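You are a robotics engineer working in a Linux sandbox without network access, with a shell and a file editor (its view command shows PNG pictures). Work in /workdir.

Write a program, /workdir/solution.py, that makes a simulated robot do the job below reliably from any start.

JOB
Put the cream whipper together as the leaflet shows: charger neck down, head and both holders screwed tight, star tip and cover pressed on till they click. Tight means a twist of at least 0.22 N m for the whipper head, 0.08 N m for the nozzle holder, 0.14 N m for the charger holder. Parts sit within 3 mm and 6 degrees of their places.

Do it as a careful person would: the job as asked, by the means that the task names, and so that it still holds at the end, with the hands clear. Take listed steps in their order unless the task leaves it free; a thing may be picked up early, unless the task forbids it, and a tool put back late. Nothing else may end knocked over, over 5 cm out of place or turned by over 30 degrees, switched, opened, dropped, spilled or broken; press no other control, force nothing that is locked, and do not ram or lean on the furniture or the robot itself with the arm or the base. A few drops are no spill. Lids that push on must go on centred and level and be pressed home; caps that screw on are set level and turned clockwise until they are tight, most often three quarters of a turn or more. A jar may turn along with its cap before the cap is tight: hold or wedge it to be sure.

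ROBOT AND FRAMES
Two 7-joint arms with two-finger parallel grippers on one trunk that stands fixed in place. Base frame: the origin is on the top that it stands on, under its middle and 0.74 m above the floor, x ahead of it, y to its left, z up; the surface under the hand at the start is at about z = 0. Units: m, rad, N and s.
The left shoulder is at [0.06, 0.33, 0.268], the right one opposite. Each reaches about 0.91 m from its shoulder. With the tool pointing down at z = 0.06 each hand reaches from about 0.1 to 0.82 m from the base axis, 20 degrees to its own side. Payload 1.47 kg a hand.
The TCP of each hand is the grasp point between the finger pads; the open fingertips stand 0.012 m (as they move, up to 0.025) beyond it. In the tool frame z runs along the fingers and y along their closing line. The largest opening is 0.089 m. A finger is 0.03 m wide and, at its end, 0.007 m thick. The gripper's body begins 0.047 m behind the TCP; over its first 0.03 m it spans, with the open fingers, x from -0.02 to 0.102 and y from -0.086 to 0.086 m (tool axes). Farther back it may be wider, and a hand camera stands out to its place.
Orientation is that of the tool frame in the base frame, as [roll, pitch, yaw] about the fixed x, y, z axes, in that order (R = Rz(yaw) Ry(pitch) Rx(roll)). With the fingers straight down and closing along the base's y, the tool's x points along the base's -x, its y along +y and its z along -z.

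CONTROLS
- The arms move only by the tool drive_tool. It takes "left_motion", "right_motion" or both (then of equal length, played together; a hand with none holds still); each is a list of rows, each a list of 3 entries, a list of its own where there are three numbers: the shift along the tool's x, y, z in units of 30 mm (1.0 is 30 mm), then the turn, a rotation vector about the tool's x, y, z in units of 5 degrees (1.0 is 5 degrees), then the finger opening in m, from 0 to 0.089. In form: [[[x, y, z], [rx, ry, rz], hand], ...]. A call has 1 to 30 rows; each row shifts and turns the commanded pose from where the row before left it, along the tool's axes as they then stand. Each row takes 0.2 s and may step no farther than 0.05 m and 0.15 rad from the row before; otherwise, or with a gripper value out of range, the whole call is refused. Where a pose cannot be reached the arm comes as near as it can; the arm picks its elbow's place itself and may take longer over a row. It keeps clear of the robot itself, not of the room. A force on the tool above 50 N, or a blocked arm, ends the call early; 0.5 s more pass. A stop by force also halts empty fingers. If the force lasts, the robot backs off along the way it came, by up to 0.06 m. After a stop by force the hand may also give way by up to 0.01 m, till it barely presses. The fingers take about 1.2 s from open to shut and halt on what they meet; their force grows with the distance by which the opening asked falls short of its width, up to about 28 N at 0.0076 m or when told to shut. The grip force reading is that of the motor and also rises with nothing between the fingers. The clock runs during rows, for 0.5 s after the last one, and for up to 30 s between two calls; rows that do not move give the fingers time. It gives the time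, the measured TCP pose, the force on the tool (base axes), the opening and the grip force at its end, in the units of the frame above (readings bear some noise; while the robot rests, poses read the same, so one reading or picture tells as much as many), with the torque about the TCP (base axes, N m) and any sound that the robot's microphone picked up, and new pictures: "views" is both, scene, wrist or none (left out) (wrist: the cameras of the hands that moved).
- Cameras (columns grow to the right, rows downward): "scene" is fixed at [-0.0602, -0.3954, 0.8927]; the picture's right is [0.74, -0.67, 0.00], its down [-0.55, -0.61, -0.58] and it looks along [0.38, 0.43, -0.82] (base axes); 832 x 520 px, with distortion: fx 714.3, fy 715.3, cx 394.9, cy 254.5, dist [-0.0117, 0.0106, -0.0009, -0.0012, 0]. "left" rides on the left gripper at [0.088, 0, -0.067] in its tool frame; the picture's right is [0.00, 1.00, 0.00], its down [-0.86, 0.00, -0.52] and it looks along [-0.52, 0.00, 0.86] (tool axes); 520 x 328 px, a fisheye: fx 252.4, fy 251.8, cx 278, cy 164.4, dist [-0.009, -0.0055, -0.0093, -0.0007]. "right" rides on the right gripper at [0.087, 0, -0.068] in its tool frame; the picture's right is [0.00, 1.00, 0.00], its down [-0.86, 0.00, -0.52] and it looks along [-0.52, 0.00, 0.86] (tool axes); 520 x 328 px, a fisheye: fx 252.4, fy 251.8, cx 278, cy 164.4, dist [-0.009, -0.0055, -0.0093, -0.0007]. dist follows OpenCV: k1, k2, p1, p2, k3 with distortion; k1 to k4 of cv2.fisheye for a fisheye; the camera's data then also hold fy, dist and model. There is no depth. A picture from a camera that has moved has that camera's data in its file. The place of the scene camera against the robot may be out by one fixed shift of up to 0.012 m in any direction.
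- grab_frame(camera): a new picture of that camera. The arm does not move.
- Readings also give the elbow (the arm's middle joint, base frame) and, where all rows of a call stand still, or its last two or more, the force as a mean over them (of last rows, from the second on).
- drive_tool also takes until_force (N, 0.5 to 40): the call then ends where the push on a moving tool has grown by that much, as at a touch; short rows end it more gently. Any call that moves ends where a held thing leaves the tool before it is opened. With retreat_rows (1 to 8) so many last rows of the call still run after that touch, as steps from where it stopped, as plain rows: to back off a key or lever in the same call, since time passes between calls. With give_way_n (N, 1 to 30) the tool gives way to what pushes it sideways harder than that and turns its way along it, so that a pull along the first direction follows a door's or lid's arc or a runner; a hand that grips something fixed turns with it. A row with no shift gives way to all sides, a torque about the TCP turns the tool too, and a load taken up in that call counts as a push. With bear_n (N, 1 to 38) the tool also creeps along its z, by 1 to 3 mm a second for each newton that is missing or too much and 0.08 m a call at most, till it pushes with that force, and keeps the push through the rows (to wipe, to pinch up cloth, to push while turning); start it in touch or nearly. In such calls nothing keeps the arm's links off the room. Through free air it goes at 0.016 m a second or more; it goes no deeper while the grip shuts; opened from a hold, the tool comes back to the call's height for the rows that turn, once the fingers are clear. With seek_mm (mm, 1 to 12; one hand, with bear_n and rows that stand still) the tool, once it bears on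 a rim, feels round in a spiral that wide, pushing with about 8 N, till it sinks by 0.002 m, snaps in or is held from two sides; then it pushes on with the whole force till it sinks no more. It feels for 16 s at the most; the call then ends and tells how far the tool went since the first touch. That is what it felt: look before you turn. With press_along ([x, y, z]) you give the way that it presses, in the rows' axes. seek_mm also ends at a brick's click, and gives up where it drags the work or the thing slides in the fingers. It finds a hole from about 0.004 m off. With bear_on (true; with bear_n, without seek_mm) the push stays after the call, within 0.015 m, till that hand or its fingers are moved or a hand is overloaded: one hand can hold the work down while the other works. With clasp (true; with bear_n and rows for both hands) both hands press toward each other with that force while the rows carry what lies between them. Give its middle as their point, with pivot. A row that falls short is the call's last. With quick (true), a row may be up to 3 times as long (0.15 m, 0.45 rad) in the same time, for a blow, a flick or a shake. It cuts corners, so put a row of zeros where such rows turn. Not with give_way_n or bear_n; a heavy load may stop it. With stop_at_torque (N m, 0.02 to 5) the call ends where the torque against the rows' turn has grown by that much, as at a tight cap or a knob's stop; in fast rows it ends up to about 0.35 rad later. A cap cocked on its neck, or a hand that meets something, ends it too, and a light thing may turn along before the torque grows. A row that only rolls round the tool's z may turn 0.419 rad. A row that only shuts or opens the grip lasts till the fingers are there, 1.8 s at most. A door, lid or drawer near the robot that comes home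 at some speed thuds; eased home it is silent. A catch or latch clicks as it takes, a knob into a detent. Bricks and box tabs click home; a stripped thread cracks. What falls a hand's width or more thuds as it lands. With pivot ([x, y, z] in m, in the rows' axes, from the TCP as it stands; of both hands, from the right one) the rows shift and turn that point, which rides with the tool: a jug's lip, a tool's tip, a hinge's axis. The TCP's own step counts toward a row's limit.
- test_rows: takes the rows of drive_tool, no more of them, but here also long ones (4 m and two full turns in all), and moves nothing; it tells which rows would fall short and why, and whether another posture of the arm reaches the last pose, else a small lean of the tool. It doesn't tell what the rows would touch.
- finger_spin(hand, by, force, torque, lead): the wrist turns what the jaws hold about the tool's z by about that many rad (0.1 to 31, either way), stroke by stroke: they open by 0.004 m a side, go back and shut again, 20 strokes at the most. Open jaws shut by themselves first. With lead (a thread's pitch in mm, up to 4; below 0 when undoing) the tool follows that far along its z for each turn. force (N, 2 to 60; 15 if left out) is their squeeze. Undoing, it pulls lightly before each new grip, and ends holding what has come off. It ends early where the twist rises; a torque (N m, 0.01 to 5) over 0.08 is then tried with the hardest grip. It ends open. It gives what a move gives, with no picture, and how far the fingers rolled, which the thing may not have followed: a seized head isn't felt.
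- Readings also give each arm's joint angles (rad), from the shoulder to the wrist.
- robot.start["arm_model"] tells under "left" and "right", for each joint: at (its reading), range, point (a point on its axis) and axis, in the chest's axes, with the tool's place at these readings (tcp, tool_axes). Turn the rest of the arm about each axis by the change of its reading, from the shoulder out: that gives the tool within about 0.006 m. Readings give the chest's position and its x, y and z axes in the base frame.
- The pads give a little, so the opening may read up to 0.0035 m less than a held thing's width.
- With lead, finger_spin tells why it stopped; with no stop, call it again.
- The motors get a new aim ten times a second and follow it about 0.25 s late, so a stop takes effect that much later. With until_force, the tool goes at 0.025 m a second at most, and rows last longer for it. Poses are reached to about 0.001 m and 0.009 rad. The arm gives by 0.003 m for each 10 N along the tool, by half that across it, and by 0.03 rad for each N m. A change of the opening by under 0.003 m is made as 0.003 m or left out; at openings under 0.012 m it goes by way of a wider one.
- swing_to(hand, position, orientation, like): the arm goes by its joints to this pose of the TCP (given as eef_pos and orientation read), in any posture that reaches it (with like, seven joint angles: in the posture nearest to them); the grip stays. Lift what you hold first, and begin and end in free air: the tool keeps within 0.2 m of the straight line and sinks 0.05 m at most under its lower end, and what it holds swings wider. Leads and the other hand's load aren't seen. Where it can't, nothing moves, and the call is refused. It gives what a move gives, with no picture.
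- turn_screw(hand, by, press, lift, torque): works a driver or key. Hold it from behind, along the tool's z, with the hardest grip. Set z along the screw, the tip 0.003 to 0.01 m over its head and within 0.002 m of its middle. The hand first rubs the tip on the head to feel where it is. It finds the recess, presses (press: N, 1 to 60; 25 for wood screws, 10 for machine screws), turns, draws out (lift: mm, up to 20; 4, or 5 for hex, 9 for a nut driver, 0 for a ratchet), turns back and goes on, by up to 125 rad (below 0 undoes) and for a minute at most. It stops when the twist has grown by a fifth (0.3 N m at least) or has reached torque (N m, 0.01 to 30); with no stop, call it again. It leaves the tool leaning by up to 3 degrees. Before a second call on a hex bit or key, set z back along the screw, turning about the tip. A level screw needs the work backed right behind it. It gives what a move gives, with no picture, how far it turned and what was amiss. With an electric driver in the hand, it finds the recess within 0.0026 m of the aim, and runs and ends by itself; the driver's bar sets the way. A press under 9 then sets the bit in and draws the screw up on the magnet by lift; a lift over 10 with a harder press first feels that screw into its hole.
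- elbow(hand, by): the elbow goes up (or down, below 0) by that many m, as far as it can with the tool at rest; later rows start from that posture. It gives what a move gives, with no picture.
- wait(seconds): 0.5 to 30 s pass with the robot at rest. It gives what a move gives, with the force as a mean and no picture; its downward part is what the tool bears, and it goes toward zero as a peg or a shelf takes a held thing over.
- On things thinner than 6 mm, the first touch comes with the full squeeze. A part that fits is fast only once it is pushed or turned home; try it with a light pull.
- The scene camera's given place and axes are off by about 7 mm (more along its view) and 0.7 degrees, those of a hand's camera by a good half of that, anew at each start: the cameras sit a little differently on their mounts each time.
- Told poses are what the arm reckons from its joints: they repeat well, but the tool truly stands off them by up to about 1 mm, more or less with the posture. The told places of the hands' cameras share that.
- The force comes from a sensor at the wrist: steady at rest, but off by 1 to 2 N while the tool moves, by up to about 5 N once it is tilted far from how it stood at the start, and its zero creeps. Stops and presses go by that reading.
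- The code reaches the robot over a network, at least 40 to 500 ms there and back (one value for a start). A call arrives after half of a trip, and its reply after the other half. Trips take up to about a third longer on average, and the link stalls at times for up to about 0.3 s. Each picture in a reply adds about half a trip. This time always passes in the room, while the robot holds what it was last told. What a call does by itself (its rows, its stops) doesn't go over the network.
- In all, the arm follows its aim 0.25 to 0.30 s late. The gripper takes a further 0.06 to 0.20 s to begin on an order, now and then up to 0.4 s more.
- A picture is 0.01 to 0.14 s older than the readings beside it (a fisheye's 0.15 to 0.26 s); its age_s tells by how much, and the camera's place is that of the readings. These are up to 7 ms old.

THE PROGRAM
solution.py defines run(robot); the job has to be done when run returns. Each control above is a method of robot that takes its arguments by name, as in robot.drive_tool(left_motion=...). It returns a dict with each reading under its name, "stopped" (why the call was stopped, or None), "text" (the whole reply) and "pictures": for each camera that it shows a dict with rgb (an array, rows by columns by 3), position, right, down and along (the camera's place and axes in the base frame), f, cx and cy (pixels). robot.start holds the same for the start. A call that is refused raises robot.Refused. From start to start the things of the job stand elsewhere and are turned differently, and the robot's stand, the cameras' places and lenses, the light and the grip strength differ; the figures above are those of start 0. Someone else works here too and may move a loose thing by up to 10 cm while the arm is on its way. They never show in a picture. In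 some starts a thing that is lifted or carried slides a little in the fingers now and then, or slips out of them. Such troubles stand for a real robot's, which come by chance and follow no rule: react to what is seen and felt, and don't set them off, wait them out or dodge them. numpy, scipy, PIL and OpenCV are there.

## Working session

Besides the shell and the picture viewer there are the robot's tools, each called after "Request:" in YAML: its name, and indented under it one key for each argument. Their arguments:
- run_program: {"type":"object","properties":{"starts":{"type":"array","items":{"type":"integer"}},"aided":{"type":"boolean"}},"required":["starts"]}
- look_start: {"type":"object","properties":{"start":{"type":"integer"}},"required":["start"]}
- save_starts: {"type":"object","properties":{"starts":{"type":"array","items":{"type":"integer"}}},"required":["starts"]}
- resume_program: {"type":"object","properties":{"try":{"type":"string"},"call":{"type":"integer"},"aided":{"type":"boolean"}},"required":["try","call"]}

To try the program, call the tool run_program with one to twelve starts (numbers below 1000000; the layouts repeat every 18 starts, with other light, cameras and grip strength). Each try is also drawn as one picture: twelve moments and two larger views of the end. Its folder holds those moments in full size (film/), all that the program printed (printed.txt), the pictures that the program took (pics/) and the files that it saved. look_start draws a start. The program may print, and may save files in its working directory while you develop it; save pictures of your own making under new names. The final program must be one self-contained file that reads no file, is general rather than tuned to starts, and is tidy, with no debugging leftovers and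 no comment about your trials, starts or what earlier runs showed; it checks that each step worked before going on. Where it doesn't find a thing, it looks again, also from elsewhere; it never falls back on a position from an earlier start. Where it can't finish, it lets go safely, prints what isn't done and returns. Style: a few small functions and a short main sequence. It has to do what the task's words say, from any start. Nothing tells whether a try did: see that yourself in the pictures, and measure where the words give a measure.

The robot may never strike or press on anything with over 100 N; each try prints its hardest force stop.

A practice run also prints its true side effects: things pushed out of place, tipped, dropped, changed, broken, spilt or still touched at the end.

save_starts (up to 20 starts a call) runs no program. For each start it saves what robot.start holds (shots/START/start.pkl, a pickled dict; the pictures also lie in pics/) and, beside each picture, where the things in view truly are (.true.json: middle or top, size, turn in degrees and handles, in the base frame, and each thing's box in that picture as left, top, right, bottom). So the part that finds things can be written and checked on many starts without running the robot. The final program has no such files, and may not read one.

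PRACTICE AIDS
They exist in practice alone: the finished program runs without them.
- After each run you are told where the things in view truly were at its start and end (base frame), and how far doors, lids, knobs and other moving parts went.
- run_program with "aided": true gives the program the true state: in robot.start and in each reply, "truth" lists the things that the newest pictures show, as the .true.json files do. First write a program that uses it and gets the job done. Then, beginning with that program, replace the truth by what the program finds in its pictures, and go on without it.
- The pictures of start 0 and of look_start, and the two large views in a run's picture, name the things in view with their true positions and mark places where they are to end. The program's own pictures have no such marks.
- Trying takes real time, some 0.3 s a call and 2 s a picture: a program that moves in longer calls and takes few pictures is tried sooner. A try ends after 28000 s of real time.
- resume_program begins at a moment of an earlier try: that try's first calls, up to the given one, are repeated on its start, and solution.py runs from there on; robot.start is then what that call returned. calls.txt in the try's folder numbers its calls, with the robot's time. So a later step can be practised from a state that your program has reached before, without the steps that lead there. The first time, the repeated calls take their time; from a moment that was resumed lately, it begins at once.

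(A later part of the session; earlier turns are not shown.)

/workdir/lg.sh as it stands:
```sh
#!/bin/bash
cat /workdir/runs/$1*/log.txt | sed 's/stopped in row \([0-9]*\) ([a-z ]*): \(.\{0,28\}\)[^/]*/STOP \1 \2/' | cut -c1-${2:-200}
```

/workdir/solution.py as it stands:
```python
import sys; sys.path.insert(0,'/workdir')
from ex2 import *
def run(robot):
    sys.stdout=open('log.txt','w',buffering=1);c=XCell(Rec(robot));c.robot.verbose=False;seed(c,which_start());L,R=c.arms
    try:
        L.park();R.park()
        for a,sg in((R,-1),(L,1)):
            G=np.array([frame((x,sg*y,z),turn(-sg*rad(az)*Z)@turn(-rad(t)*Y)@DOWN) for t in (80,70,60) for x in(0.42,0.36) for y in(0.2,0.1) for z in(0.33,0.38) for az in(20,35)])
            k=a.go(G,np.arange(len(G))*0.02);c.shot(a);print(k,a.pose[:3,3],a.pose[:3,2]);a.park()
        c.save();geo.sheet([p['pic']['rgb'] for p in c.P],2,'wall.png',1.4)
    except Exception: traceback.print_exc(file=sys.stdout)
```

```bash
cd /workdir; for n in 020 021 022 023; do echo "== $n"; cat runs/${n}_start1/solution.py | tail -n +3 | cut -c1-300; ./lg.sh $n 200 | head -26; done; grep -h -A3 "grasp" runs/01[0-4]*/log.txt | grep -v align | cut -c1-150 | head -20; grep -h "sleeve" runs/01[0-4]*/solution.py | cut -c1-250 | sort -u
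```

```text
== 020
def run(robot):
    sys.stdout=open('log.txt','w');c,m=restore(robot,'/workdir/runs/017_start1/ck_tube.pkl');c.robot.n=114;c.robot.verbose=False;L,R=c.arms;P=c.parts
    c.state=robot.start
    try:
        p=P['gasket'];c.things.remove(p);a=L;a.opening=0.0406;inh(c,a,'gasket');T=a.pose
        def shake():
            T=a.pose
            a.line(shifted(T,0.03*Z));inh(c,a,'gasket')
            a.line(T);inh(c,a,'gasket')
            q=a.posture;a.swing([q,q+[0.5,0,0,0,0,0,0.8]]);inh(c,a,'gasket');a.swing([a.posture,q]);inh(c,a,'gasket')
        a.line(shifted(T,0.02*Z),step=0.003);inh(c,a,'gasket');shake()
        B=frame([0.35,0.29,0.0098+fingertip(0.038)],T[:3,:3]);a.line(shifted(B,0.04*Z),step=0.01);a.line(B,until_force=3,step=0.005);a.grip(0.056);inh(c,a,'gasket')
        for o in (39.5,37,34,30):
            print('squeeze',o);a.grip(o*MM);a.call('wait',seconds=3);inh(c,a,'gasket');a.line(shifted(B,0.06*Z),step=0.006);inh(c,a,'gasket');shake()
            g=tr(c,'gasket')[0][1]
            if g[2]>0.03: a.line(B,until_force=3,step=0.005);a.grip(0.056)
            else: a.grip(0.056);B[:2,3]=g[:2];a.line(shifted(B,0.04*Z));a.line(B,until_force=3,step=0.005)
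    except Exception: traceback.print_exc(file=sys.stdout)
    sys.stdout.flush()
   in hand gasket [-0.11  0.52 17.8 ] tilt 0 o 0.0411 tip 23.8
   in hand gasket [-0.89  0.08 18.  ] tilt 0 o 0.0411 tip 23.8
   in hand gasket [-1.02  0.7  18.  ] tilt 0 o 0.0411 tip 23.8
   in hand gasket [-0.32  0.29 18.2 ] tilt 0 o 0.0411 tip 23.8
   in hand gasket [ 28.18 110.89  67.28] tilt 0 o 0.0408 tip 23.8
   in hand gasket [-55.49 -39.    65.77] tilt 0 o 0.0408 tip 23.8
  #133 177s drive_ l {'until_force': 3} p[350.  289.9  33.6] F[0.2 0.2 0.2] Mz-0.010 o40.8 g0 j7 2.26 
   in hand gasket [-86.34  24.43  21.64] tilt 0 o 0.0559 tip 21.6
squeeze 39.5
   in hand gasket [-86.34  24.43  21.64] tilt 0 o 0.04 tip 23.9
   in hand gasket [-86.37  25.13  82.58] tilt 0 o 0.04 tip 23.9
   in hand gasket [-86.26  24.73 111.88] tilt 0 o 0.04 tip 23.9
   in hand gasket [-86.47  25.04  83.18] tilt 0 o 0.04 tip 23.9
   in hand gasket [-38.86 133.57  84.21] tilt 0 o 0.04 tip 23.9
   in hand gasket [-86.76  25.59  83.21] tilt 0 o 0.04 tip 23.9
  #158 205s drive_ l {'until_force': 3} p[414.2 226.9  33.4] F[-0.1  0.3  0.2] Mz0.000 o55.9 g0 j7 2.37 
squeeze 37
   in hand gasket [ 0.19 -0.09 21.5 ] tilt 0 o 0.0377 tip 24.1
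   in hand gasket [ 0.82  0.01 81.81] tilt 0 o 0.0369 tip 24.2
   in hand gasket [  0.7    0.21 111.41] tilt 0 o 0.0369 tip 24.2
   in hand gasket [ 0.44  0.26 82.61] tilt 0 o 0.0369 tip 24.2
   in hand gasket [ 40.17 177.83  84.61] tilt 0 o 0.0369 tip 24.2
   in hand gasket [-0.13  0.31 83.3 ] tilt 0 o 0.0369 tip 24.2
  #180 229s drive_ l {'until_force': 3} p[414.6 227.3  33.3] F[-0.4  0.2  0.3] Mz-0.010 o55.9 g0 j7 2.38 
squeeze 34
   in hand gasket [ 0.37  0.66 21.5 ] tilt 0 o 0.0348 tip 24.4
== 021
def run(robot):
    sys.stdout=open('log.txt','w');c,m=restore(robot,'/workdir/runs/017_start1/ck_tube.pkl');c.robot.n=114;c.robot.verbose=False;L,R=c.arms;P=c.parts
    c.state=robot.start
    try:
        p=P['gasket'];c.things.remove(p);a=L;a.opening=0.0406;T=a.pose
        B=frame([0.35,0.29,0.0098+fingertip(0.038)],T[:3,:3])
        def st():
            a.look();t=tr(c,'gasket')[0];q=place(inv(a.pose),np.array([t[1]]))[0]*1e3;print('[%.0f %.0f %.1f t%d o%.1f g%.1f]'%(*q,t[3],a.reading('opening')*1e3,a.reading('gripper_force')),end=' ');return q[2]<30
        def shake(n):
            if not st(): return
            H=shifted(B,0.12*Z);a.line(H);st()
            for k in range(n):
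                q=a.posture;a.swing([q,q+[0.5,0,0,0,0,0,0.8]]);st();a.swing([a.posture,q]);a.line(shifted(H,-0.02*Z));a.line(H)
                if not st(): break
        def back():
            g=tr(c,'gasket')[0][1];print(flush=True)
            if g[2]>0.03: a.line(shifted(B,0.02*Z));a.line(B,until_force=3,step=0.005);a.grip(0.056)
            else: a.grip(0.056);B[:2,3]=g[:2];a.line(shifted(B,0.04*Z));a.line(B,until_force=3,step=0.005)
        a.rise();shake(4);back()
        for o in (41.3,40.6,39.8,32,30,27,30):
            print('squeeze',o,end=' ');a.grip(o*MM);a.call('wait',seconds=1);st();a.line(shifted(B,0.03*Z),step=0.006);shake(2);back()
    except Exception: traceback.print_exc(file=sys.stdout)
    sys.stdout.flush()
[-0 1 17.2 t0 o41.1 g1.2] [-1 0 17.1 t0 o41.1 g0.1] [-1 -0 17.6 t0 o41.1 g1.3] [-1 -0 17.9 t0 o41.1 g0.5] [-0 -0 18.0 t0 o41.1 g0.8] [-1 0 19.3 t0 o41.1 g0.3] [-35 -24 145.6 t169 o40.8 g0.0] [-132 -12
  #147 192s drive_ l {'until_force': 3} p[308.1 114.4  50.2] F[-0.2  0.3  0.7] Mz-0.010 o55.9 g0 j7 2.75 STOP 7 the force on the tool change
squeeze 41.3 [-0 -1 47.5 t180 o40.8 g0.1] [-0 0 60.5 t180 o40.8 g0.1] 
  #157 202s drive_ l {'until_force': 3} p[307.7 114.   50. ] F[-0.9  0.3  2.3] Mz-0.040 o55.9 g0 j7 2.75 STOP 7 the force on the tool change
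squeeze 40.6 [0 -1 47.3 t180 o40.8 g0.0] [-0 0 60.0 t180 o40.8 g0.0] 
  #167 213s drive_ l {'until_force': 3} p[308.4 113.9  50.1] F[0.1 0.3 1.7] Mz-0.010 o55.9 g0 j7 2.75 STOP 7 the force on the tool change
squeeze 39.8 [0 -0 47.1 t180 o40.0 g0.1] [-1 0 61.0 t180 o40.0 g0.0] 
  #177 224s drive_ l {'until_force': 3} p[307.8 113.8  50. ] F[-0.2  0.7  0.8] Mz-0.010 o55.9 g0 j7 2.75 STOP 7 the force on the tool change
squeeze 32 [0 0 47.0 t180 o32.0 g0.0] [1 -0 60.7 t180 o32.0 g0.1] 
  #187 235s drive_ l {'until_force': 3} p[307.5 114.7  49.9] F[0.  0.5 0.3] Mz-0.010 o55.9 g0 j7 2.75 STOP 7 the force on the tool change
squeeze 30 [-1 -0 47.4 t180 o29.9 g0.0] [0 0 60.5 t180 o29.9 g0.0] 
  #197 246s drive_ l {'until_force': 3} p[308.1 114.   50. ] F[-0.2  0.5  0.2] Mz-0.010 o55.9 g0 j7 2.75 STOP 7 the force on the tool change
squeeze 27 [-0 -0 47.0 t180 o26.8 g0.1] [-1 0 61.2 t180 o26.8 g0.0] 
  #207 256s drive_ l {'until_force': 3} p[308.7 113.5  50. ] F[0.4 0.6 0.9] Mz-0.010 o55.9 g0 j7 2.75 STOP 7 the force on the tool change
squeeze 30 [1 -0 47.0 t180 o29.9 g0.0] [-1 -0 60.3 t180 o29.9 g0.1] 
  #217 267s drive_ l {'until_force': 3} p[308.3 114.3  49.9] F[-0.5  0.9  2. ] Mz-0.050 o55.9 g0 j7 2.74 STOP 7 the force on the tool change
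== 022
def run(robot):
    sys.stdout=open('log.txt','w');c,m=restore(robot,'/workdir/runs/017_start1/ck_tube.pkl');c.robot.n=114;c.robot.verbose=False;L,R=c.arms;P=c.parts
    c.state=robot.start
    try:
        seat(c,'sleeve',0,11.7);p=P['gasket'];c.things.remove(p);a=L;a.opening=0.0406;T=a.pose
        B=frame([0.35,0.29,0.0098+fingertip(0.038)],T[:3,:3])
        def st():
            a.look();t=tr(c,'gasket')[0];q=place(inv(a.pose),np.array([t[1]]))[0]*1e3;print('[%.0f %.0f %.1f t%d o%.1f g%.1f]'%(*q,t[3],a.reading('opening')*1e3,a.reading('gripper_force')),t[1]);return q[2]<40
        a.line(frame([*B[:2,3],T[2,3]],T[:3,:3]),step=0.008);st();a.line(B,step=0.004);a.grip(0.056);st();a.rise();a.grip(0.022);ims=[]
        for lean in (0,25):
            a.look();g=np.array(tr(c,'gasket')[0][1]);p.pose=frame([*g[:2],0.009],T[:3,:3]@DOWN)
            w=0.015 if lean==0 else 0.006
            corner=frame([0,0.0214-w/2,0.0005],turn(rad(-lean)*Y)@DOWN)
            tool=p.pose@corner@frame([0.0135*(lean>0),0,-fingertip(w)])
            a.grip(0.0356 if lean==0 else 0.022)
            if lean==0: tool=p.pose@frame([0,0.0035+0.0125,0.0005],DOWN)@frame(-fingertip(0.025)*Z);a.grip(0.025)
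            a.line(shifted(tool,0.03*Z));a.line(shifted(tool,0.008*Z));print(a.line(tool,until_force=2,step=MM),'lowest',place(a.pose,a.outline())[:,2].min(),a.hand.gap(g[None]*[1,1,0]+0.009*Z));ims.append(a.look().lens['rgb'])
            a.grip(0);st();ims.append(a.look().lens['rgb']);T1=a.pose;a.line(shifted(T1,0.03*Z),step=0.006);ims.append(a.look().lens['rgb'])
            if st():
                a.line(shifted(T1,0.13*Z));q=a.posture;a.swing([q,q+[0.5,0,0,0,0,0,0.5]]);a.swing([a.posture,q]);st();a.line(shifted(T1,0.02*Z));a.line(T1,until_force=3)
                if lean: break
            a.grip(0.025);a.rise()
        geo.sheet([i[130:,150:410] for i in ims],3,'s.png',1.3)
        p.pose=frame([*tr(c,'gasket')[0][1][:2],0.009]);a.load=p.at(inv(a.pose)@p.pose);a.rise()
        goal=c.whipper.pose@mm(z=120);tools=frame(goal[:3,3])@SPINS@inv(a.load.pose)
        k=a.go(shifted(tools,0.04*Z),within=3*MM);a.line(shifted(tools[k],0.018*Z))
        watch(a,goal[:3,3]+0.013*Z);align(c,a,mm(z=120),0.015);st();checkpoint(c,'over')
        lower(c,a,0.128,step=MM,force=2);st();release(c,a,0,120,lift=0.025);a.look();print(tr(c,'gasket','bottle'));checkpoint(c,'dropped')
    except Exception: traceback.print_exc(file=sys.stdout)
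    sys.stdout.flush()
[-0 1 17.7 t0 o41.1 g0.7] [0.351, 0.291, 0.04]
[-0 1 22.1 t0 o55.9 g0.1] [0.35, 0.29, 0.012]
  #130 177s drive_ l {'until_force': 2} p[363.8 297.   34.4] F[0.  0.3 0.2] Mz-0.010 o25.2 g0 j7 2.22 
None lowest 0.009469974056115441 [0.]
[1 -13 22.5 t0 o14.0 g27.5] [0.352, 0.291, 0.012]
[0 -14 22.4 t0 o14.0 g28.2] [0.351, 0.29, 0.042]
[1 -14 23.2 t0 o14.0 g27.5] [0.352, 0.291, 0.141]
  #149 194s drive_ l {'until_force': 3} p[363.9 297.4  34.5] F[-0.2  0.3  0.4] Mz-0.010 o14.0 g28 j7 2.22 
  #157 203s drive_ l {'until_force': 2} p[351.6 315.7  38. ] F[-0.8  1.4  3.5] Mz-0.050 o21.3 g0 j7 1.29 STOP 3 the force on the tool change
STOP 3 the force on the tool change
[-0 -14 21.1 t22 o14.0 g28.2] [0.343, 0.301, 0.019]
[0 -14 20.6 t22 o14.0 g28.0] [0.343, 0.302, 0.049]
[0 -14 20.5 t22 o14.0 g27.8] [0.343, 0.301, 0.15]
  #176 221s drive_ l {'until_force': 3} p[351.1 315.8  38.2] F[ 0.5  0.9 -0.5] Mz-0.070 o14.0 g28 j7 1.24 
 align gasket [0.22 0.51] held moved [-5.42 -2.44  0.22] W [ 0.02 -0.13 -0.28] err [ 3.94  2.62 -4.22] rot [ 1.83  0.33 -0.  ]
 align gasket [0.27 0.53] held moved [-3.1  -0.53 -1.09] W [-0.15  0.22 -0.12] err [2.77 1.18 1.2 ] rot [ 2.44 -1.82  0.  ]
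 align gasket [0.22 0.52] held moved [-0.4   0.65 -0.09] W [-0.09 -0.13  0.04] err [ 0.58 -0.42 -0.59] rot [-3.82 -1.82  0.  ]
[1 -14 21.0 t18 o14.0 g27.9] [0.33, 0.058, 0.146]
CHECKPOINT over 202
  #203 256s drive_ l {'until_force': 2} p[340.   46.3 159.9] F[0.4 0.9 0.7] Mz0.030 o14.0 g28 j7 0.73 
 lowered to [320.52  55.9  128.61] [0.4 0.9 0.7]
[0 -14 21.5 t18 o14.0 g27.9] [0.329, 0.058, 0.14]
[('r bottle', [0.321, 0.056, 0.059], [0.0, 0.118], 0, -78.0), ('gasket', [0.328, 0.062, 0.165], [0.155, 0.176], 18, -21.0)]
CHECKPOINT dropped 209
== 023
def run(robot):
    sys.stdout=open('log.txt','w');c,m=restore(robot,'/workdir/runs/017_start1/ck_tube.pkl');c.robot.n=114;c.robot.verbose=False;L,R=c.arms;P=c.parts
    c.state=robot.start
    try:
        seat(c,'sleeve',0,11.7);p=P['gasket'];c.things.remove(p);a=L;a.opening=0.0406;T=a.pose
        B=frame([0.35,0.29,0.0098+fingertip(0.038)],T[:3,:3])
        def st():
            a.look();t=tr(c,'gasket')[0];q=place(inv(a.pose),np.array([t[1]]))[0]*1e3;print('[%.0f %.0f %.1f t%d o%.1f g%.1f]'%(*q,t[3],a.reading('opening')*1e3,a.reading('gripper_force')),t[1]);return q[2]<40
        a.line(frame([*B[:2,3],T[2,3]],T[:3,:3]),step=0.008);st();a.line(B,step=0.004);a.grip(0.056);st();a.rise();a.grip(0.022);ims=[]
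        for lean in (30,30):
            a.look();g=np.array(tr(c,'gasket')[0][1]);p.pose=frame([*g[:2],0.009],turn(-0.9*Z)@T[:3,:3]@DOWN)
            w=0.015 if lean==0 else 0.006
            corner=frame([0.002,0.0214-w/2,0.0005],turn(rad(-lean)*Y)@DOWN)
            tool=p.pose@corner@frame([-0.015,0,-fingertip(w)])
            a.grip(0.0356 if lean==0 else 0.022)
            if lean==0: tool=p.pose@frame([0,0.0035+0.0125,0.0005],DOWN)@frame(-fingertip(0.025)*Z);a.grip(0.025)
            a.line(shifted(tool,0.03*Z));a.line(shifted(tool,0.008*Z));print(a.line(tool,until_force=2,step=MM),'lowest',place(a.pose,a.outline())[:,2].min(),a.hand.gap(g[None]*[1,1,0]+0.009*Z));ims.append(a.look().lens['rgb'])
            a.grip(0);st();ims.append(a.look().lens['rgb']);T1=a.pose;a.line(shifted(T1,0.03*Z),step=0.006);ims.append(a.look().lens['rgb'])
            if st():
                a.line(shifted(T1,0.13*Z));q=a.posture;a.swing([q,q+[0.5,0,0,0,0,0,0.5]]);a.swing([a.posture,q]);st();a.line(shifted(T1,0.02*Z));a.line(T1,until_force=3)
                if len(ims)>3: break
            a.grip(0.025);a.rise()
        geo.sheet([i[130:,150:410] for i in ims],3,'s.png',1.3)
        p.pose=frame([*tr(c,'gasket')[0][1][:2],0.009]);a.load=p.at(inv(a.pose)@p.pose);a.rise()
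        goal=c.whipper.pose@mm(z=120);tools=frame(goal[:3,3])@SPINS@inv(a.load.pose)
        k=a.go(shifted(tools,0.04*Z),within=3*MM);a.line(shifted(tools[k],0.018*Z))
        watch(a,goal[:3,3]+0.013*Z);align(c,a,mm(z=120),0.015);st();checkpoint(c,'over')
        lower(c,a,0.128,step=MM,force=2);st();release(c,a,0,120,lift=0.025);a.look();print(tr(c,'gasket','bottle'));checkpoint(c,'dropped')
    except Exception: traceback.print_exc(file=sys.stdout)
    sys.stdout.flush()
[-0 1 17.7 t0 o41.1 g0.7] [0.351, 0.291, 0.04]
[-0 1 22.1 t0 o55.9 g0.1] [0.35, 0.29, 0.012]
  #128 176s drive_ l {'until_force': 2} p[366.2 281.   39.4] F[0.7 0.7 0.3] Mz-0.030 o22.1 g0 j7 0.52 
None lowest 0.01023524489516139 [0.]
[15 -18 23.0 t0 o4.7 g26.1] [0.35, 0.289, 0.012]
[16 -18 23.7 t0 o4.7 g25.6] [0.35, 0.289, 0.041]
[15 -18 23.4 t0 o4.7 g26.2] [0.35, 0.288, 0.142]
  #147 193s drive_ l {'until_force': 3} p[366.4 280.4  39.5] F[0.1 0.6 1. ] Mz-0.020 o4.7 g26 j7 0.52 
  #155 203s drive_ l {'until_force': 2} p[367.3 279.   38.1] F[0.8 0.6 0.6] Mz-0.040 o22.1 g0 j7 0.52 STOP 8 the force on the tool change
STOP 8 the force on the tool change
[14 -18 22.6 t0 o5.2 g26.9] [0.351, 0.286, 0.012]
[14 -19 23.5 t0 o5.2 g26.5] [0.35, 0.287, 0.04]
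[14 -18 23.4 t0 o5.2 g26.4] [0.35, 0.286, 0.142]
  #174 221s drive_ l {'until_force': 3} p[367.6 279.8  38.8] F[ 0.7 -0.5  2.7] Mz0.010 o5.2 g26 j7 0.51 
 align gasket [0.67 0.53] held moved [ 1.27 -0.71  0.5 ] W [ 0.   -0.09 -0.41] err [-1.11  0.96 -5.07] rot [ 0.84 -0.14  0.  ]
 align gasket [0.68 0.54] held moved [ 0.11 -0.2  -0.22] W [ 0.06 -0.12 -0.05] err [-0.63  0.3   0.18] rot [ 0.31  0.45 -0.  ]
 align gasket [0.68 0.54] held moved [0.04 0.1  0.06] W [-0.04  0.07 -0.07] err [ 0.38 -0.18  0.04] rot [-0.18  0.14  0.  ]
[15 -19 23.0 t1 o5.2 g26.7] [0.321, 0.056, 0.137]
CHECKPOINT over 199
  #200 247s drive_ l {'until_force': 2} p[317.8  36.9 160.8] F[0.3 0.1 1.7] Mz-0.010 o5.2 g27 j7 0.46 STOP 6 the force on the tool change
 lowered to [320.62  54.99 131.55] [0.3 0.1 1.7]
[15 -18 23.5 t1 o5.2 g26.3] [0.321, 0.055, 0.133]
[('r bottle', [0.321, 0.056, 0.059], [0.0, 0.118], 0, -78.0), ('gasket', [0.321, 0.056, 0.132], [0.126, 0.137], 7, 14.0)]
CHECKPOINT dropped 206
grasp left (np.float64(59.0), np.float64(75.0)) [ 0.  0. 29.] [ 0.  0. -1.]
  #12 18s drive_ l  p[486.6 212.6 121. ] F[-0.1  0.   0.4] Mz-0.010 o74.9 g0 j7 0.95 left joints allow a turn about the tool's z of: [4.014, -2.094]
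  #14 19s drive_ l  p[473.8 204.5  71.4] F[0.  0.  0.2] Mz0.000 o74.9 g0 j7 1.06 left joints allow a turn about the tool's z of: [4.189, -2.094]
  #15 20s drive_ l {'until_force': 8} p[474.  204.5  59.2] F[0.1 0.  0. ] Mz0.000 o74.9 g0 j7 1.05 left joints allow a turn about the tool's z of: [4.
            L.line(shifted(L.pose,0.01*Z),step=0.004);v=L.look();ims.append(v.lens['rgb']);print(L.reading('ft_force'),[(t['name'],t['centre'],t['size']) for t in c.robot.log[-1][2]['truth'] if 'sleeve' in t['name']])
        L.call('wait',seconds=5);L.look();print(tr(c,'sleeve'))
        L.grip(0);ims.append(L.look().lens['rgb']);L.line(shifted(L.pose,0.03*Z),step=0.006);ims.append(L.look().lens['rgb']);print(tr(c,'sleeve'))
        arm.line(shifted(arm.pose,-0.108*Z),until_force=5);release(c,arm,p,9,0.010,0.085);check(c,arm,p);checkpoint(c,'sleeve')
        p=P['sleeve'];L.grip(0.018);A=L.pose[:3,:3]
        p=P['sleeve'];arm=bring(c,p,B,mm(0,0,10),0.114,plan_at=6*MM)
```

```bash
cd /workdir; for n in 033 034 035 036 037; do echo "== $n"; tail -n +4 runs/${n}_start1/solution.py | cut -c1-330; ./lg.sh $n 600 | grep -v align | tail -14; done; tail -40 runs/037_start1/printed.txt | cut -c1-300
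```

```text
== 033
    sys.stdout=open('log.txt','w');c,m=restore(robot,'/workdir/runs/032_start1/ck_charger.pkl');c.robot.verbose=False;L,R=c.arms;P=c.parts
    try:
        c.whipper.pose[2,3]=0;seat(c,'charger',CHARGER_PORT,140)
        a=bring(c,P['charger holder'],mm(CHARGER_PORT,0,150),0.06);lower(c,a,0.135,step=MM);a.other.look();print(tr(c,'r holder','bottle'));release(c,a,CHARGER_PORT,a.carried[0].pose[2,3]*1e3);check(c,a,'charger holder');print(tr(c,'r holder','bottle'));done(a)
        checkpoint(c,'chset');z=tr(c,'r holder')[0][2][0]*1e3;seat(c,'charger holder',CHARGER_PORT,z);c.whipper.pose[2,3]=0
        hold_bottle(c,L);strokes(c,R,CHARGER_PORT,z+52,29.8,0.11);checkpoint(c,'chsnug');tighten(c,R,0.25,25)
        R.grip(0.042);R.line(shifted(R.pose,0.06*Z));L.grip(0.07);L.line(L.pose@frame(-0.06*Z));seat(c,'charger holder',CHARGER_PORT,tr(c,'r holder')[0][2][0]*1e3);done(R);c.whipper.pose[2,3]=0;rewhip(c)
        checkpoint(c,'chtight')
        a=bring(c,P['star tip'],mm(NOZZLE_PORT,0,184),0.013);lower(c,a,0.175,step=MM);a.other.look();print(tr(c,'star','bottle'))
        checkpoint(c,'tipon',side=a.side)
    except Exception: traceback.print_exc(file=sys.stdout)
    sys.stdout.flush()
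 gripped 0.0299 [ 0.8 -1.7  0.7] [ 0.01 -0.08  0.01] z 0.2233
  #946 1270s drive_ r {'bear_n': 3, 'stop_at_torque': 0.11} p[326.3  67.9 222.3] F[ 0.  -1.   1.1] Mz-0.080 o29.9 g28 j7 -0.15 STOP 4 the torque grew by the amoun
 stroke 150 total 1065 Mz [4, 6, 4, 5, 5, 5, 6, 5, 5, -8] z 0.2223 [-0.6 -0.7  0.6] [('r bottle', [0.323, 0.054, 0.059], [0.0, 0.119], 1, -75.0), ('e holder', [0.318, 0.039, 0.174], [0.154, 0.193], 1, -55.0), ('r holder', [0.327, 0.07, 0.182], [0.147, 0.218], 1, 60.0)]
CHECKPOINT chsnug 948
tighten [0.15 0.17 0.19 0.21 0.22 0.23 0.24 0.26] [ 0.04 -0.1   0.23]
[('r bottle', [0.323, 0.054, 0.059], [0.0, 0.119], 1, -75.0), ('per head', [0.313, 0.058, 0.136], [0.107, 0.165], 1, 72.0), ('e holder', [0.318, 0.039, 0.174], [0.154, 0.193], 1, -56.0), ('r holder', [0.327, 0.069, 0.182], [0.147, 0.217], 1, 44.0)]
whipper [0.56] [-0.25  0.5   0.  ] x heading 74.81476213907587 72.17205901982442
CHECKPOINT chtight 980
star tip refit [0.59] [ 0.22 -0.86  1.09] [-0.94  0.32 -0.12]
grasp right (np.float64(19.2), np.float64(35.2)) [-3.   -0.13 17.  ] [-1.   -0.04 -0.  ]
  #1025 1372s drive_ r {'until_force': 3} p[331.1  16.  208.3] F[-2.6 -0.1 -0.4] Mz-0.330 o18.7 g20 j7 -2.62 STOP 10 the force on the tool change
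 lowered to [317.31  36.66 190.43] [-2.6 -0.1 -0.4]
[('r bottle', [0.323, 0.054, 0.059], [0.0, 0.118], 0, -75.0), ('star tip', [0.317, 0.037, 0.208], [0.19, 0.226], 0, -147.0)]
CHECKPOINT tipon 1027
== 034
    sys.stdout=open('log.txt','w');c,m=restore(robot,'/workdir/runs/033_start1/ck_tipon.pkl');c.robot.verbose=False;L,R=c.arms;P=c.parts
    try:
        a=R;a.grip(0);push(c,a,18);a.other.look();print(tr(c,'star','bottle'));print(list(c.state))
        a.drive([(2*MM*Z@a.pose[:3,:3],0*Z)]*3);print(a.reading('ft_force'))
        release(c,a,NOZZLE_PORT,tr(c,'star')[0][2][0]*1e3);check(c,a,'star tip');print(tr(c,'star','bottle'));done(a);c.whipper.pose[2,3]=0
        checkpoint(c,'tip')
        a=bring(c,P['cover'],mm(NOZZLE_PORT,0,196),0.03);lower(c,a,0.185,step=MM);a.other.look();print(tr(c,'cover','bottle'))
        a.grip(0);print('o',a.reading('opening'));push(c,a,18);a.other.look();print(tr(c,'cover','bottle'))
        a.drive([(2*MM*Z@a.pose[:3,:3],0*Z)]*3);print(a.reading('ft_force'))
        release(c,a,NOZZLE_PORT,tr(c,'cover')[0][2][0]*1e3);check(c,a,'cover');print(tr(c,'cover','star','bottle'));done(a);c.whipper.pose[2,3]=0
        checkpoint(c,'cover')
        V=look_round(c,c.whipper.pose[:3,3]+0.18*Z,distance=0.16);geo.sheet([overlay(v,[c.whipper],c.whipper.pose[:3,3]+0.18*Z,0.07,450) for v in V],3,'end.png');done(R)
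    except Exception: traceback.print_exc(file=sys.stdout)
    sys.stdout.flush()
    else: pick(c,p,*g,squeeze)
          ~~~~^^^^^^^^^^^^^^^^
  File "/workdir/whip.py", line 779, in pick
    arm.other.park()
    ~~~~~~~~~~~~~~^^
  File "/workdir/whip.py", line 638, in park
    self.go(goal[None])
    ~~~~~~~^^^^^^^^^^^^
  File "/workdir/whip.py", line 621, in go
    self.swing(way)
    ~~~~~~~~~~^^^^^
  File "/workdir/whip.py", line 609, in swing
    raise Trouble(self.cell.state["stopped"])
whip.Trouble: stopped (left hand): the arm was blocked; the commanded pose is now the measured one
== 035
    sys.stdout=open('log.txt','w',buffering=1);c,m=restore(robot,'/workdir/runs/033_start1/ck_tipon.pkl');c.robot.verbose=False;L,R=c.arms;P=c.parts
    try:
        a=R;yaws(c,L,'before');a.grip(0);push(c,a,11);yaws(c,L,'pushed')
        a.drive([(1.5*MM*Z@a.pose[:3,:3],0*Z)]*2);print(a.reading('ft_force'))
        a.grip(a.reading('opening')+7*MM);yaws(c,L,'opened');a.load=None;a.line(shifted(a.pose,0.06*Z));yaws(c,L,'lifted');seat(c,'star tip',NOZZLE_PORT,184);done(a);c.whipper.pose[2,3]=0
        a=bring(c,P['cover'],mm(NOZZLE_PORT,0,196),0.03);lower(c,a,0.185,step=MM);yaws(c,a.other,'cover set')
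        a.grip(a.reading('opening')+6*MM);a.load=None;a.line(shifted(a.pose,0.06*Z));yaws(c,a.other,'lifted');z=tr(c,'cover')[0][2][0]*1e3;seat(c,'cover',NOZZLE_PORT,z)
        press_top(c,a,NOZZLE_PORT,z+29);seat(c,'cover',NOZZLE_PORT,tr(c,'cover')[0][2][0]*1e3);check(c,a,'cover');yaws(c,a.other,'end');done(a);c.whipper.pose[2,3]=0
        checkpoint(c,'cover')
        R.go(frame((0.3,-0.3,0.42),turn(rad(20)*Z)@turn(-rad(80)*Y)@turn(np.pi*Z)@DOWN)[None]);geo.sheet([R.look().lens['rgb']],1,'wall.png',1.3);R.park()
        hold_bottle(c,L);T=top(c,R,CHARGER_PORT,199,29.8);ok=room_for(T,34,6,[c.whipper,L.hand],0.01)>1.5*MM;print('spins',ok.sum(),room_for(T,34,6,[c.whipper,L.hand],0.01).max())
        T=T[room_for(T,34,6,[c.whipper],0.01).argmax()][None];R.grip(0.04);R.go(shifted(T,0.05*Z));R.line(T[0],until_force=5);R.grip(0);log=[]
        for k in range(12):
            R.drive([(0*Z,rad(2.5)*Z)]*2);log.append(R.reading('ft_torque')[2])
        print(np.array(log));yaws(c,L,'over')
    except Exception: traceback.print_exc(file=sys.stdout)
    sys.stdout.flush()
    else: pick(c,p,*g,squeeze)
          ~~~~^^^^^^^^^^^^^^^^
  File "/workdir/whip.py", line 779, in pick
    arm.other.park()
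    ~~~~~~~~~~~~~~^^
  File "/workdir/whip.py", line 638, in park
    self.go(goal[None])
    ~~~~~~~^^^^^^^^^^^^
  File "/workdir/whip.py", line 621, in go
    self.swing(way)
    ~~~~~~~~~~^^^^^
  File "/workdir/whip.py", line 609, in swing
    raise Trouble(self.cell.state["stopped"])
whip.Trouble: stopped (left hand): the arm was blocked; the commanded pose is now the measured one
== 036
    sys.stdout=open('log.txt','w',buffering=1);c,m=restore(robot,'/workdir/runs/033_start1/ck_tipon.pkl');c.robot.verbose=False;L,R=c.arms;P=c.parts
    try:
        a=R;yaws(c,L,'before');a.grip(0);push(c,a,11);yaws(c,L,'pushed')
        a.drive([(1.5*MM*Z@a.pose[:3,:3],0*Z)]*2);print(a.reading('ft_force'))
        a.grip(a.reading('opening')+7*MM);yaws(c,L,'opened');a.load=None;a.line(shifted(a.pose,0.06*Z));yaws(c,L,'lifted');seat(c,'star tip',NOZZLE_PORT,184);done(a);c.whipper.pose[2,3]=0
        a=bring(c,P['cover'],mm(NOZZLE_PORT,0,196),0.03);lower(c,a,0.185,step=MM);yaws(c,a.other,'cover set')
        a.grip(a.reading('opening')+6*MM);a.load=None;a.line(shifted(a.pose,0.06*Z));yaws(c,a.other,'lifted');z=tr(c,'cover')[0][2][0]*1e3;seat(c,'cover',NOZZLE_PORT,z)
        press_top(c,a,NOZZLE_PORT,z+29);seat(c,'cover',NOZZLE_PORT,tr(c,'cover')[0][2][0]*1e3);check(c,a,'cover');yaws(c,a.other,'end');done(a);c.whipper.pose[2,3]=0
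        checkpoint(c,'cover')
        R.go(frame((0.3,-0.3,0.42),turn(rad(20)*Z)@turn(-rad(80)*Y)@turn(np.pi*Z)@DOWN)[None]);geo.sheet([R.look().lens['rgb']],1,'wall.png',1.3);R.park()
        hold_bottle(c,L);T=top(c,R,CHARGER_PORT,199,29.8);ok=room_for(T,34,6,[c.whipper,L.hand],0.01)>1.5*MM;print('spins',ok.sum(),room_for(T,34,6,[c.whipper,L.hand],0.01).max())
        T=T[room_for(T,34,6,[c.whipper],0.01).argmax()][None];R.grip(0.04);R.go(shifted(T,0.05*Z));R.line(T[0],until_force=5);R.grip(0);log=[]
        for k in range(12):
            R.drive([(0*Z,rad(2.5)*Z)]*2);log.append(R.reading('ft_torque')[2])
        print(np.array(log));yaws(c,L,'over')
    except Exception: traceback.print_exc(file=sys.stdout)
    sys.stdout.flush()
  #1098 1461s drive_ r {'until_force': 3} p[323.   18.7 221.5] F[-2.8 -0.4  0.8] Mz-0.350 o20.3 g22 j7 0.71 STOP 3 the force on the tool change
 lowered to [317.15  37.96 198.24] [-2.8 -0.4  0.8]
cover set [('r bottle', 0.0, -75.0), ('per head', 0.107, 72.0), ('e holder', 0.154, -57.0), ('r holder', 0.147, 52.0), ('star tip', 0.184, -149.0), ('ip cover', 0.197, -57.0)]
lifted [('r bottle', 0.0, -75.0), ('per head', 0.107, 72.0), ('e holder', 0.154, -57.0), ('r holder', 0.147, 52.0), ('star tip', 0.184, -149.0), ('ip cover', 0.197, -57.0)]
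room 0.004000000000000043 24
Traceback (most recent call last):
  File "solution.py", line 11, in run
    press_top(c,a,NOZZLE_PORT,z+29);seat(c,'cover',NOZZLE_PORT,tr(c,'cover')[0][2][0]*1e3);check(c,a,'cover');yaws(c,a.other,'end');done(a);c.whipper.pose[2,3]=0
    ~~~~~~~~~^^^^^^^^^^^^^^^^^^^^^^
  File "/workdir/ex2.py", line 113, in press_top
    k=a.go(shifted(T,0.03*Z),within=0.004);a.line(T[k]);push(c,a,22,force);a.other.look();print(tr(c,'cover','star','bottle'));a.line(shifted(a.pose,0.04*Z))
  File "/workdir/whip.py", line 623, in go
    raise Trouble(f"the {self.side} arm finds no free way")
whip.Trouble: the right arm finds no free way
== 037
    sys.stdout=open('log.txt','w',buffering=1);c,m=restore(robot,'/workdir/runs/033_start1/ck_tipon.pkl');c.robot.verbose=False;L,R=c.arms;P=c.parts
    try:
        a=R;yaws(c,L,'before');a.grip(0);push(c,a,11);yaws(c,L,'pushed')
        a.drive([(1.5*MM*Z@a.pose[:3,:3],0*Z)]*2);print(a.reading('ft_force'))
        a.grip(a.reading('opening')+7*MM);yaws(c,L,'opened');a.load=None;a.line(shifted(a.pose,0.06*Z));yaws(c,L,'lifted');seat(c,'star tip',NOZZLE_PORT,184);done(a);c.whipper.pose[2,3]=0
        a=bring(c,P['cover'],mm(NOZZLE_PORT,0,196),0.03);lower(c,a,0.185,step=MM);yaws(c,a.other,'cover set')
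        a.grip(a.reading('opening')+6*MM);a.load=None;a.line(shifted(a.pose,0.06*Z));yaws(c,a.other,'lifted');z=tr(c,'cover')[0][2][0]*1e3;seat(c,'cover',NOZZLE_PORT,z)
        press_top(c,a,NOZZLE_PORT,z+29);seat(c,'cover',NOZZLE_PORT,tr(c,'cover')[0][2][0]*1e3);check(c,a,'cover');yaws(c,a.other,'end');done(a);c.whipper.pose[2,3]=0
        checkpoint(c,'cover')
        R.go(frame((0.3,-0.3,0.42),turn(rad(20)*Z)@turn(-rad(80)*Y)@turn(np.pi*Z)@DOWN)[None]);geo.sheet([R.look().lens['rgb']],1,'wall.png',1.3);R.park()
        hold_bottle(c,L);T=top(c,R,CHARGER_PORT,199,29.8);ok=room_for(T,34,6,[c.whipper,L.hand],0.01)>1.5*MM;print('spins',ok.sum(),room_for(T,34,6,[c.whipper,L.hand],0.01).max())
        T=T[room_for(T,34,6,[c.whipper],0.01).argmax()][None];R.grip(0.04);R.go(shifted(T,0.05*Z));R.line(T[0],until_force=5);R.grip(0);log=[]
        for k in range(12):
            R.drive([(0*Z,rad(2.5)*Z)]*2);log.append(R.reading('ft_torque')[2])
        print(np.array(log));yaws(c,L,'over')
    except Exception: traceback.print_exc(file=sys.stdout)
    sys.stdout.flush()
  #1136 1525s drive_ r  p[319.2  37.9 248.4] F[-2.7 -4.8 22.3] Mz0.030 o0.0 g22 j7 -2.16 heard: snap
  heard 19 ['heard: snap']
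push [[253.6, 0.3], [252.8, 0.5], [252.8, 0.2], [251.5, 0.4], [250.4, 0.4], [250.0, 2.1], [249.9, 4.0], [249.7, 5.9], [249.7, 7.0], [249.7, 7.1], [249.6, 8.4], [249.5, 10.2], [249.5, 11.8], [249.4, 13.5], [249.4, 14.7], [249.2, 16.6], [249.1, 17.8], [248.8, 19.1], [248.7, 21.4], [248.4, 22.2], [248.5, 22.9], [248.4, 24.5]] [-3.7 -5.  24.6] None
[('r bottle', [0.323, 0.055, 0.059], [0.0, 0.118], 0, -76.0), ('star tip', [0.318, 0.04, 0.202], [0.184, 0.221], 1, -149.0), ('ip cover', [0.318, 0.04, 0.211], [0.196, 0.226], 2, -38.0)]
 check cover [0.64 0.51] [-17.35  -0.06 196.52] [-0.03  0.01  1.  ]
end [('r bottle', 0.0, -76.0), ('per head', 0.107, 72.0), ('e holder', 0.154, -57.0), ('r holder', 0.147, 52.0), ('star tip', 0.184, -149.0), ('ip cover', 0.196, -38.0)]
CHECKPOINT cover 1152
Traceback (most recent call last):
  File "solution.py", line 13, in run
    R.go(frame((0.3,-0.3,0.42),turn(rad(20)*Z)@turn(-rad(80)*Y)@turn(np.pi*Z)@DOWN)[None]);geo.sheet([R.look().lens['rgb']],1,'wall.png',1.3);R.park()
    ~~~~^^^^^^^^^^^^^^^^^^^^^^^^^^^^^^^^^^^^^^^^^^^^^^^^^^^^^^^^^^^^^^^^^^^^^^^^^^^^^^^^^^
  File "/workdir/whip.py", line 623, in go
    raise Trouble(f"the {self.side} arm finds no free way")
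whip.Trouble: the right arm finds no free way
```

```bash
cd /workdir; ./lg.sh 034 700 | grep -E "push|heard|star" | head; ./lg.sh 037 700 | grep -E "push|heard" | head -5; sed -n 1,60p runs/037_start1/printed.txt | cut -c1-250; tail -5 runs/037_start1/calls.txt | cut -c1-200
```

```text
  #1038 1382s drive_ r  p[331.3  15.4 202.8] F[-1.6 -3.1  9.3] Mz-0.290 o17.7 g28 j7 -2.64 heard: snap
push [[208.5, 0.0], [208.5, 2.6], [208.1, 4.6], [207.6, 6.9], [206.9, 8.3], [206.7, 9.5], [205.6, 10.6], [205.4, 11.5], [203.9, 9.7], [202.8, 10.0], [202.1, 10.5], [202.0, 12.1], [201.6, 14.1], [201.7, 17.7], [201.5, 19.4], [201.4, 19.8], [200.1, 20.0], [199.5, 20.7]] [-2.6 -6.2 20. ] None
[('r bottle', [0.322, 0.055, 0.059], [0.0, 0.118], 0, -75.0), ('star tip', [0.317, 0.039, 0.202], [0.184, 0.22], 0, -149.0)]
 check star tip [0.52 0.59] [-17.97   0.13 182.94] [ 0.01 -0.01  1.  ]
[('r bottle', [0.322, 0.055, 0.059], [0.0, 0.118], 0, -75.0), ('star tip', [0.317, 0.038, 0.202], [0.184, 0.22], 0, -149.0)]
  #1040 1383s drive_ r  p[331.5  15.4 203. ] F[-1.5 -2.6  9.1] Mz-0.270 o17.7 g28 j7 -2.64 heard: snap
  heard 9 ['heard: snap']
push [[208.5, 0.1], [208.5, 2.9], [208.1, 4.4], [207.6, 7.1], [206.6, 8.3], [206.3, 9.5], [205.9, 10.8], [205.7, 11.7], [204.0, 10.0], [203.0, 10.0], [202.0, 10.5]] [-1.9 -2.9  9.6] None
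pushed [('r bottle', 0.0, -75.0), ('per head', 0.107, 72.0), ('e holder', 0.154, -56.0), ('r holder', 0.147, 52.0), ('star tip', 0.184, -149.0), ('ip cover', 0.006, 177.0)]
  #1136 1525s drive_ r  p[319.2  37.9 248.4] F[-2.7 -4.8 22.3] Mz0.030 o0.0 g22 j7 -2.16 heard: snap
1148 1533.7 s swing_to
1149 1535.0 s swing_to
1150 1536.4 s swing_to
1151 1538.5 s swing_to
1152 1539.9 s swing_to
```

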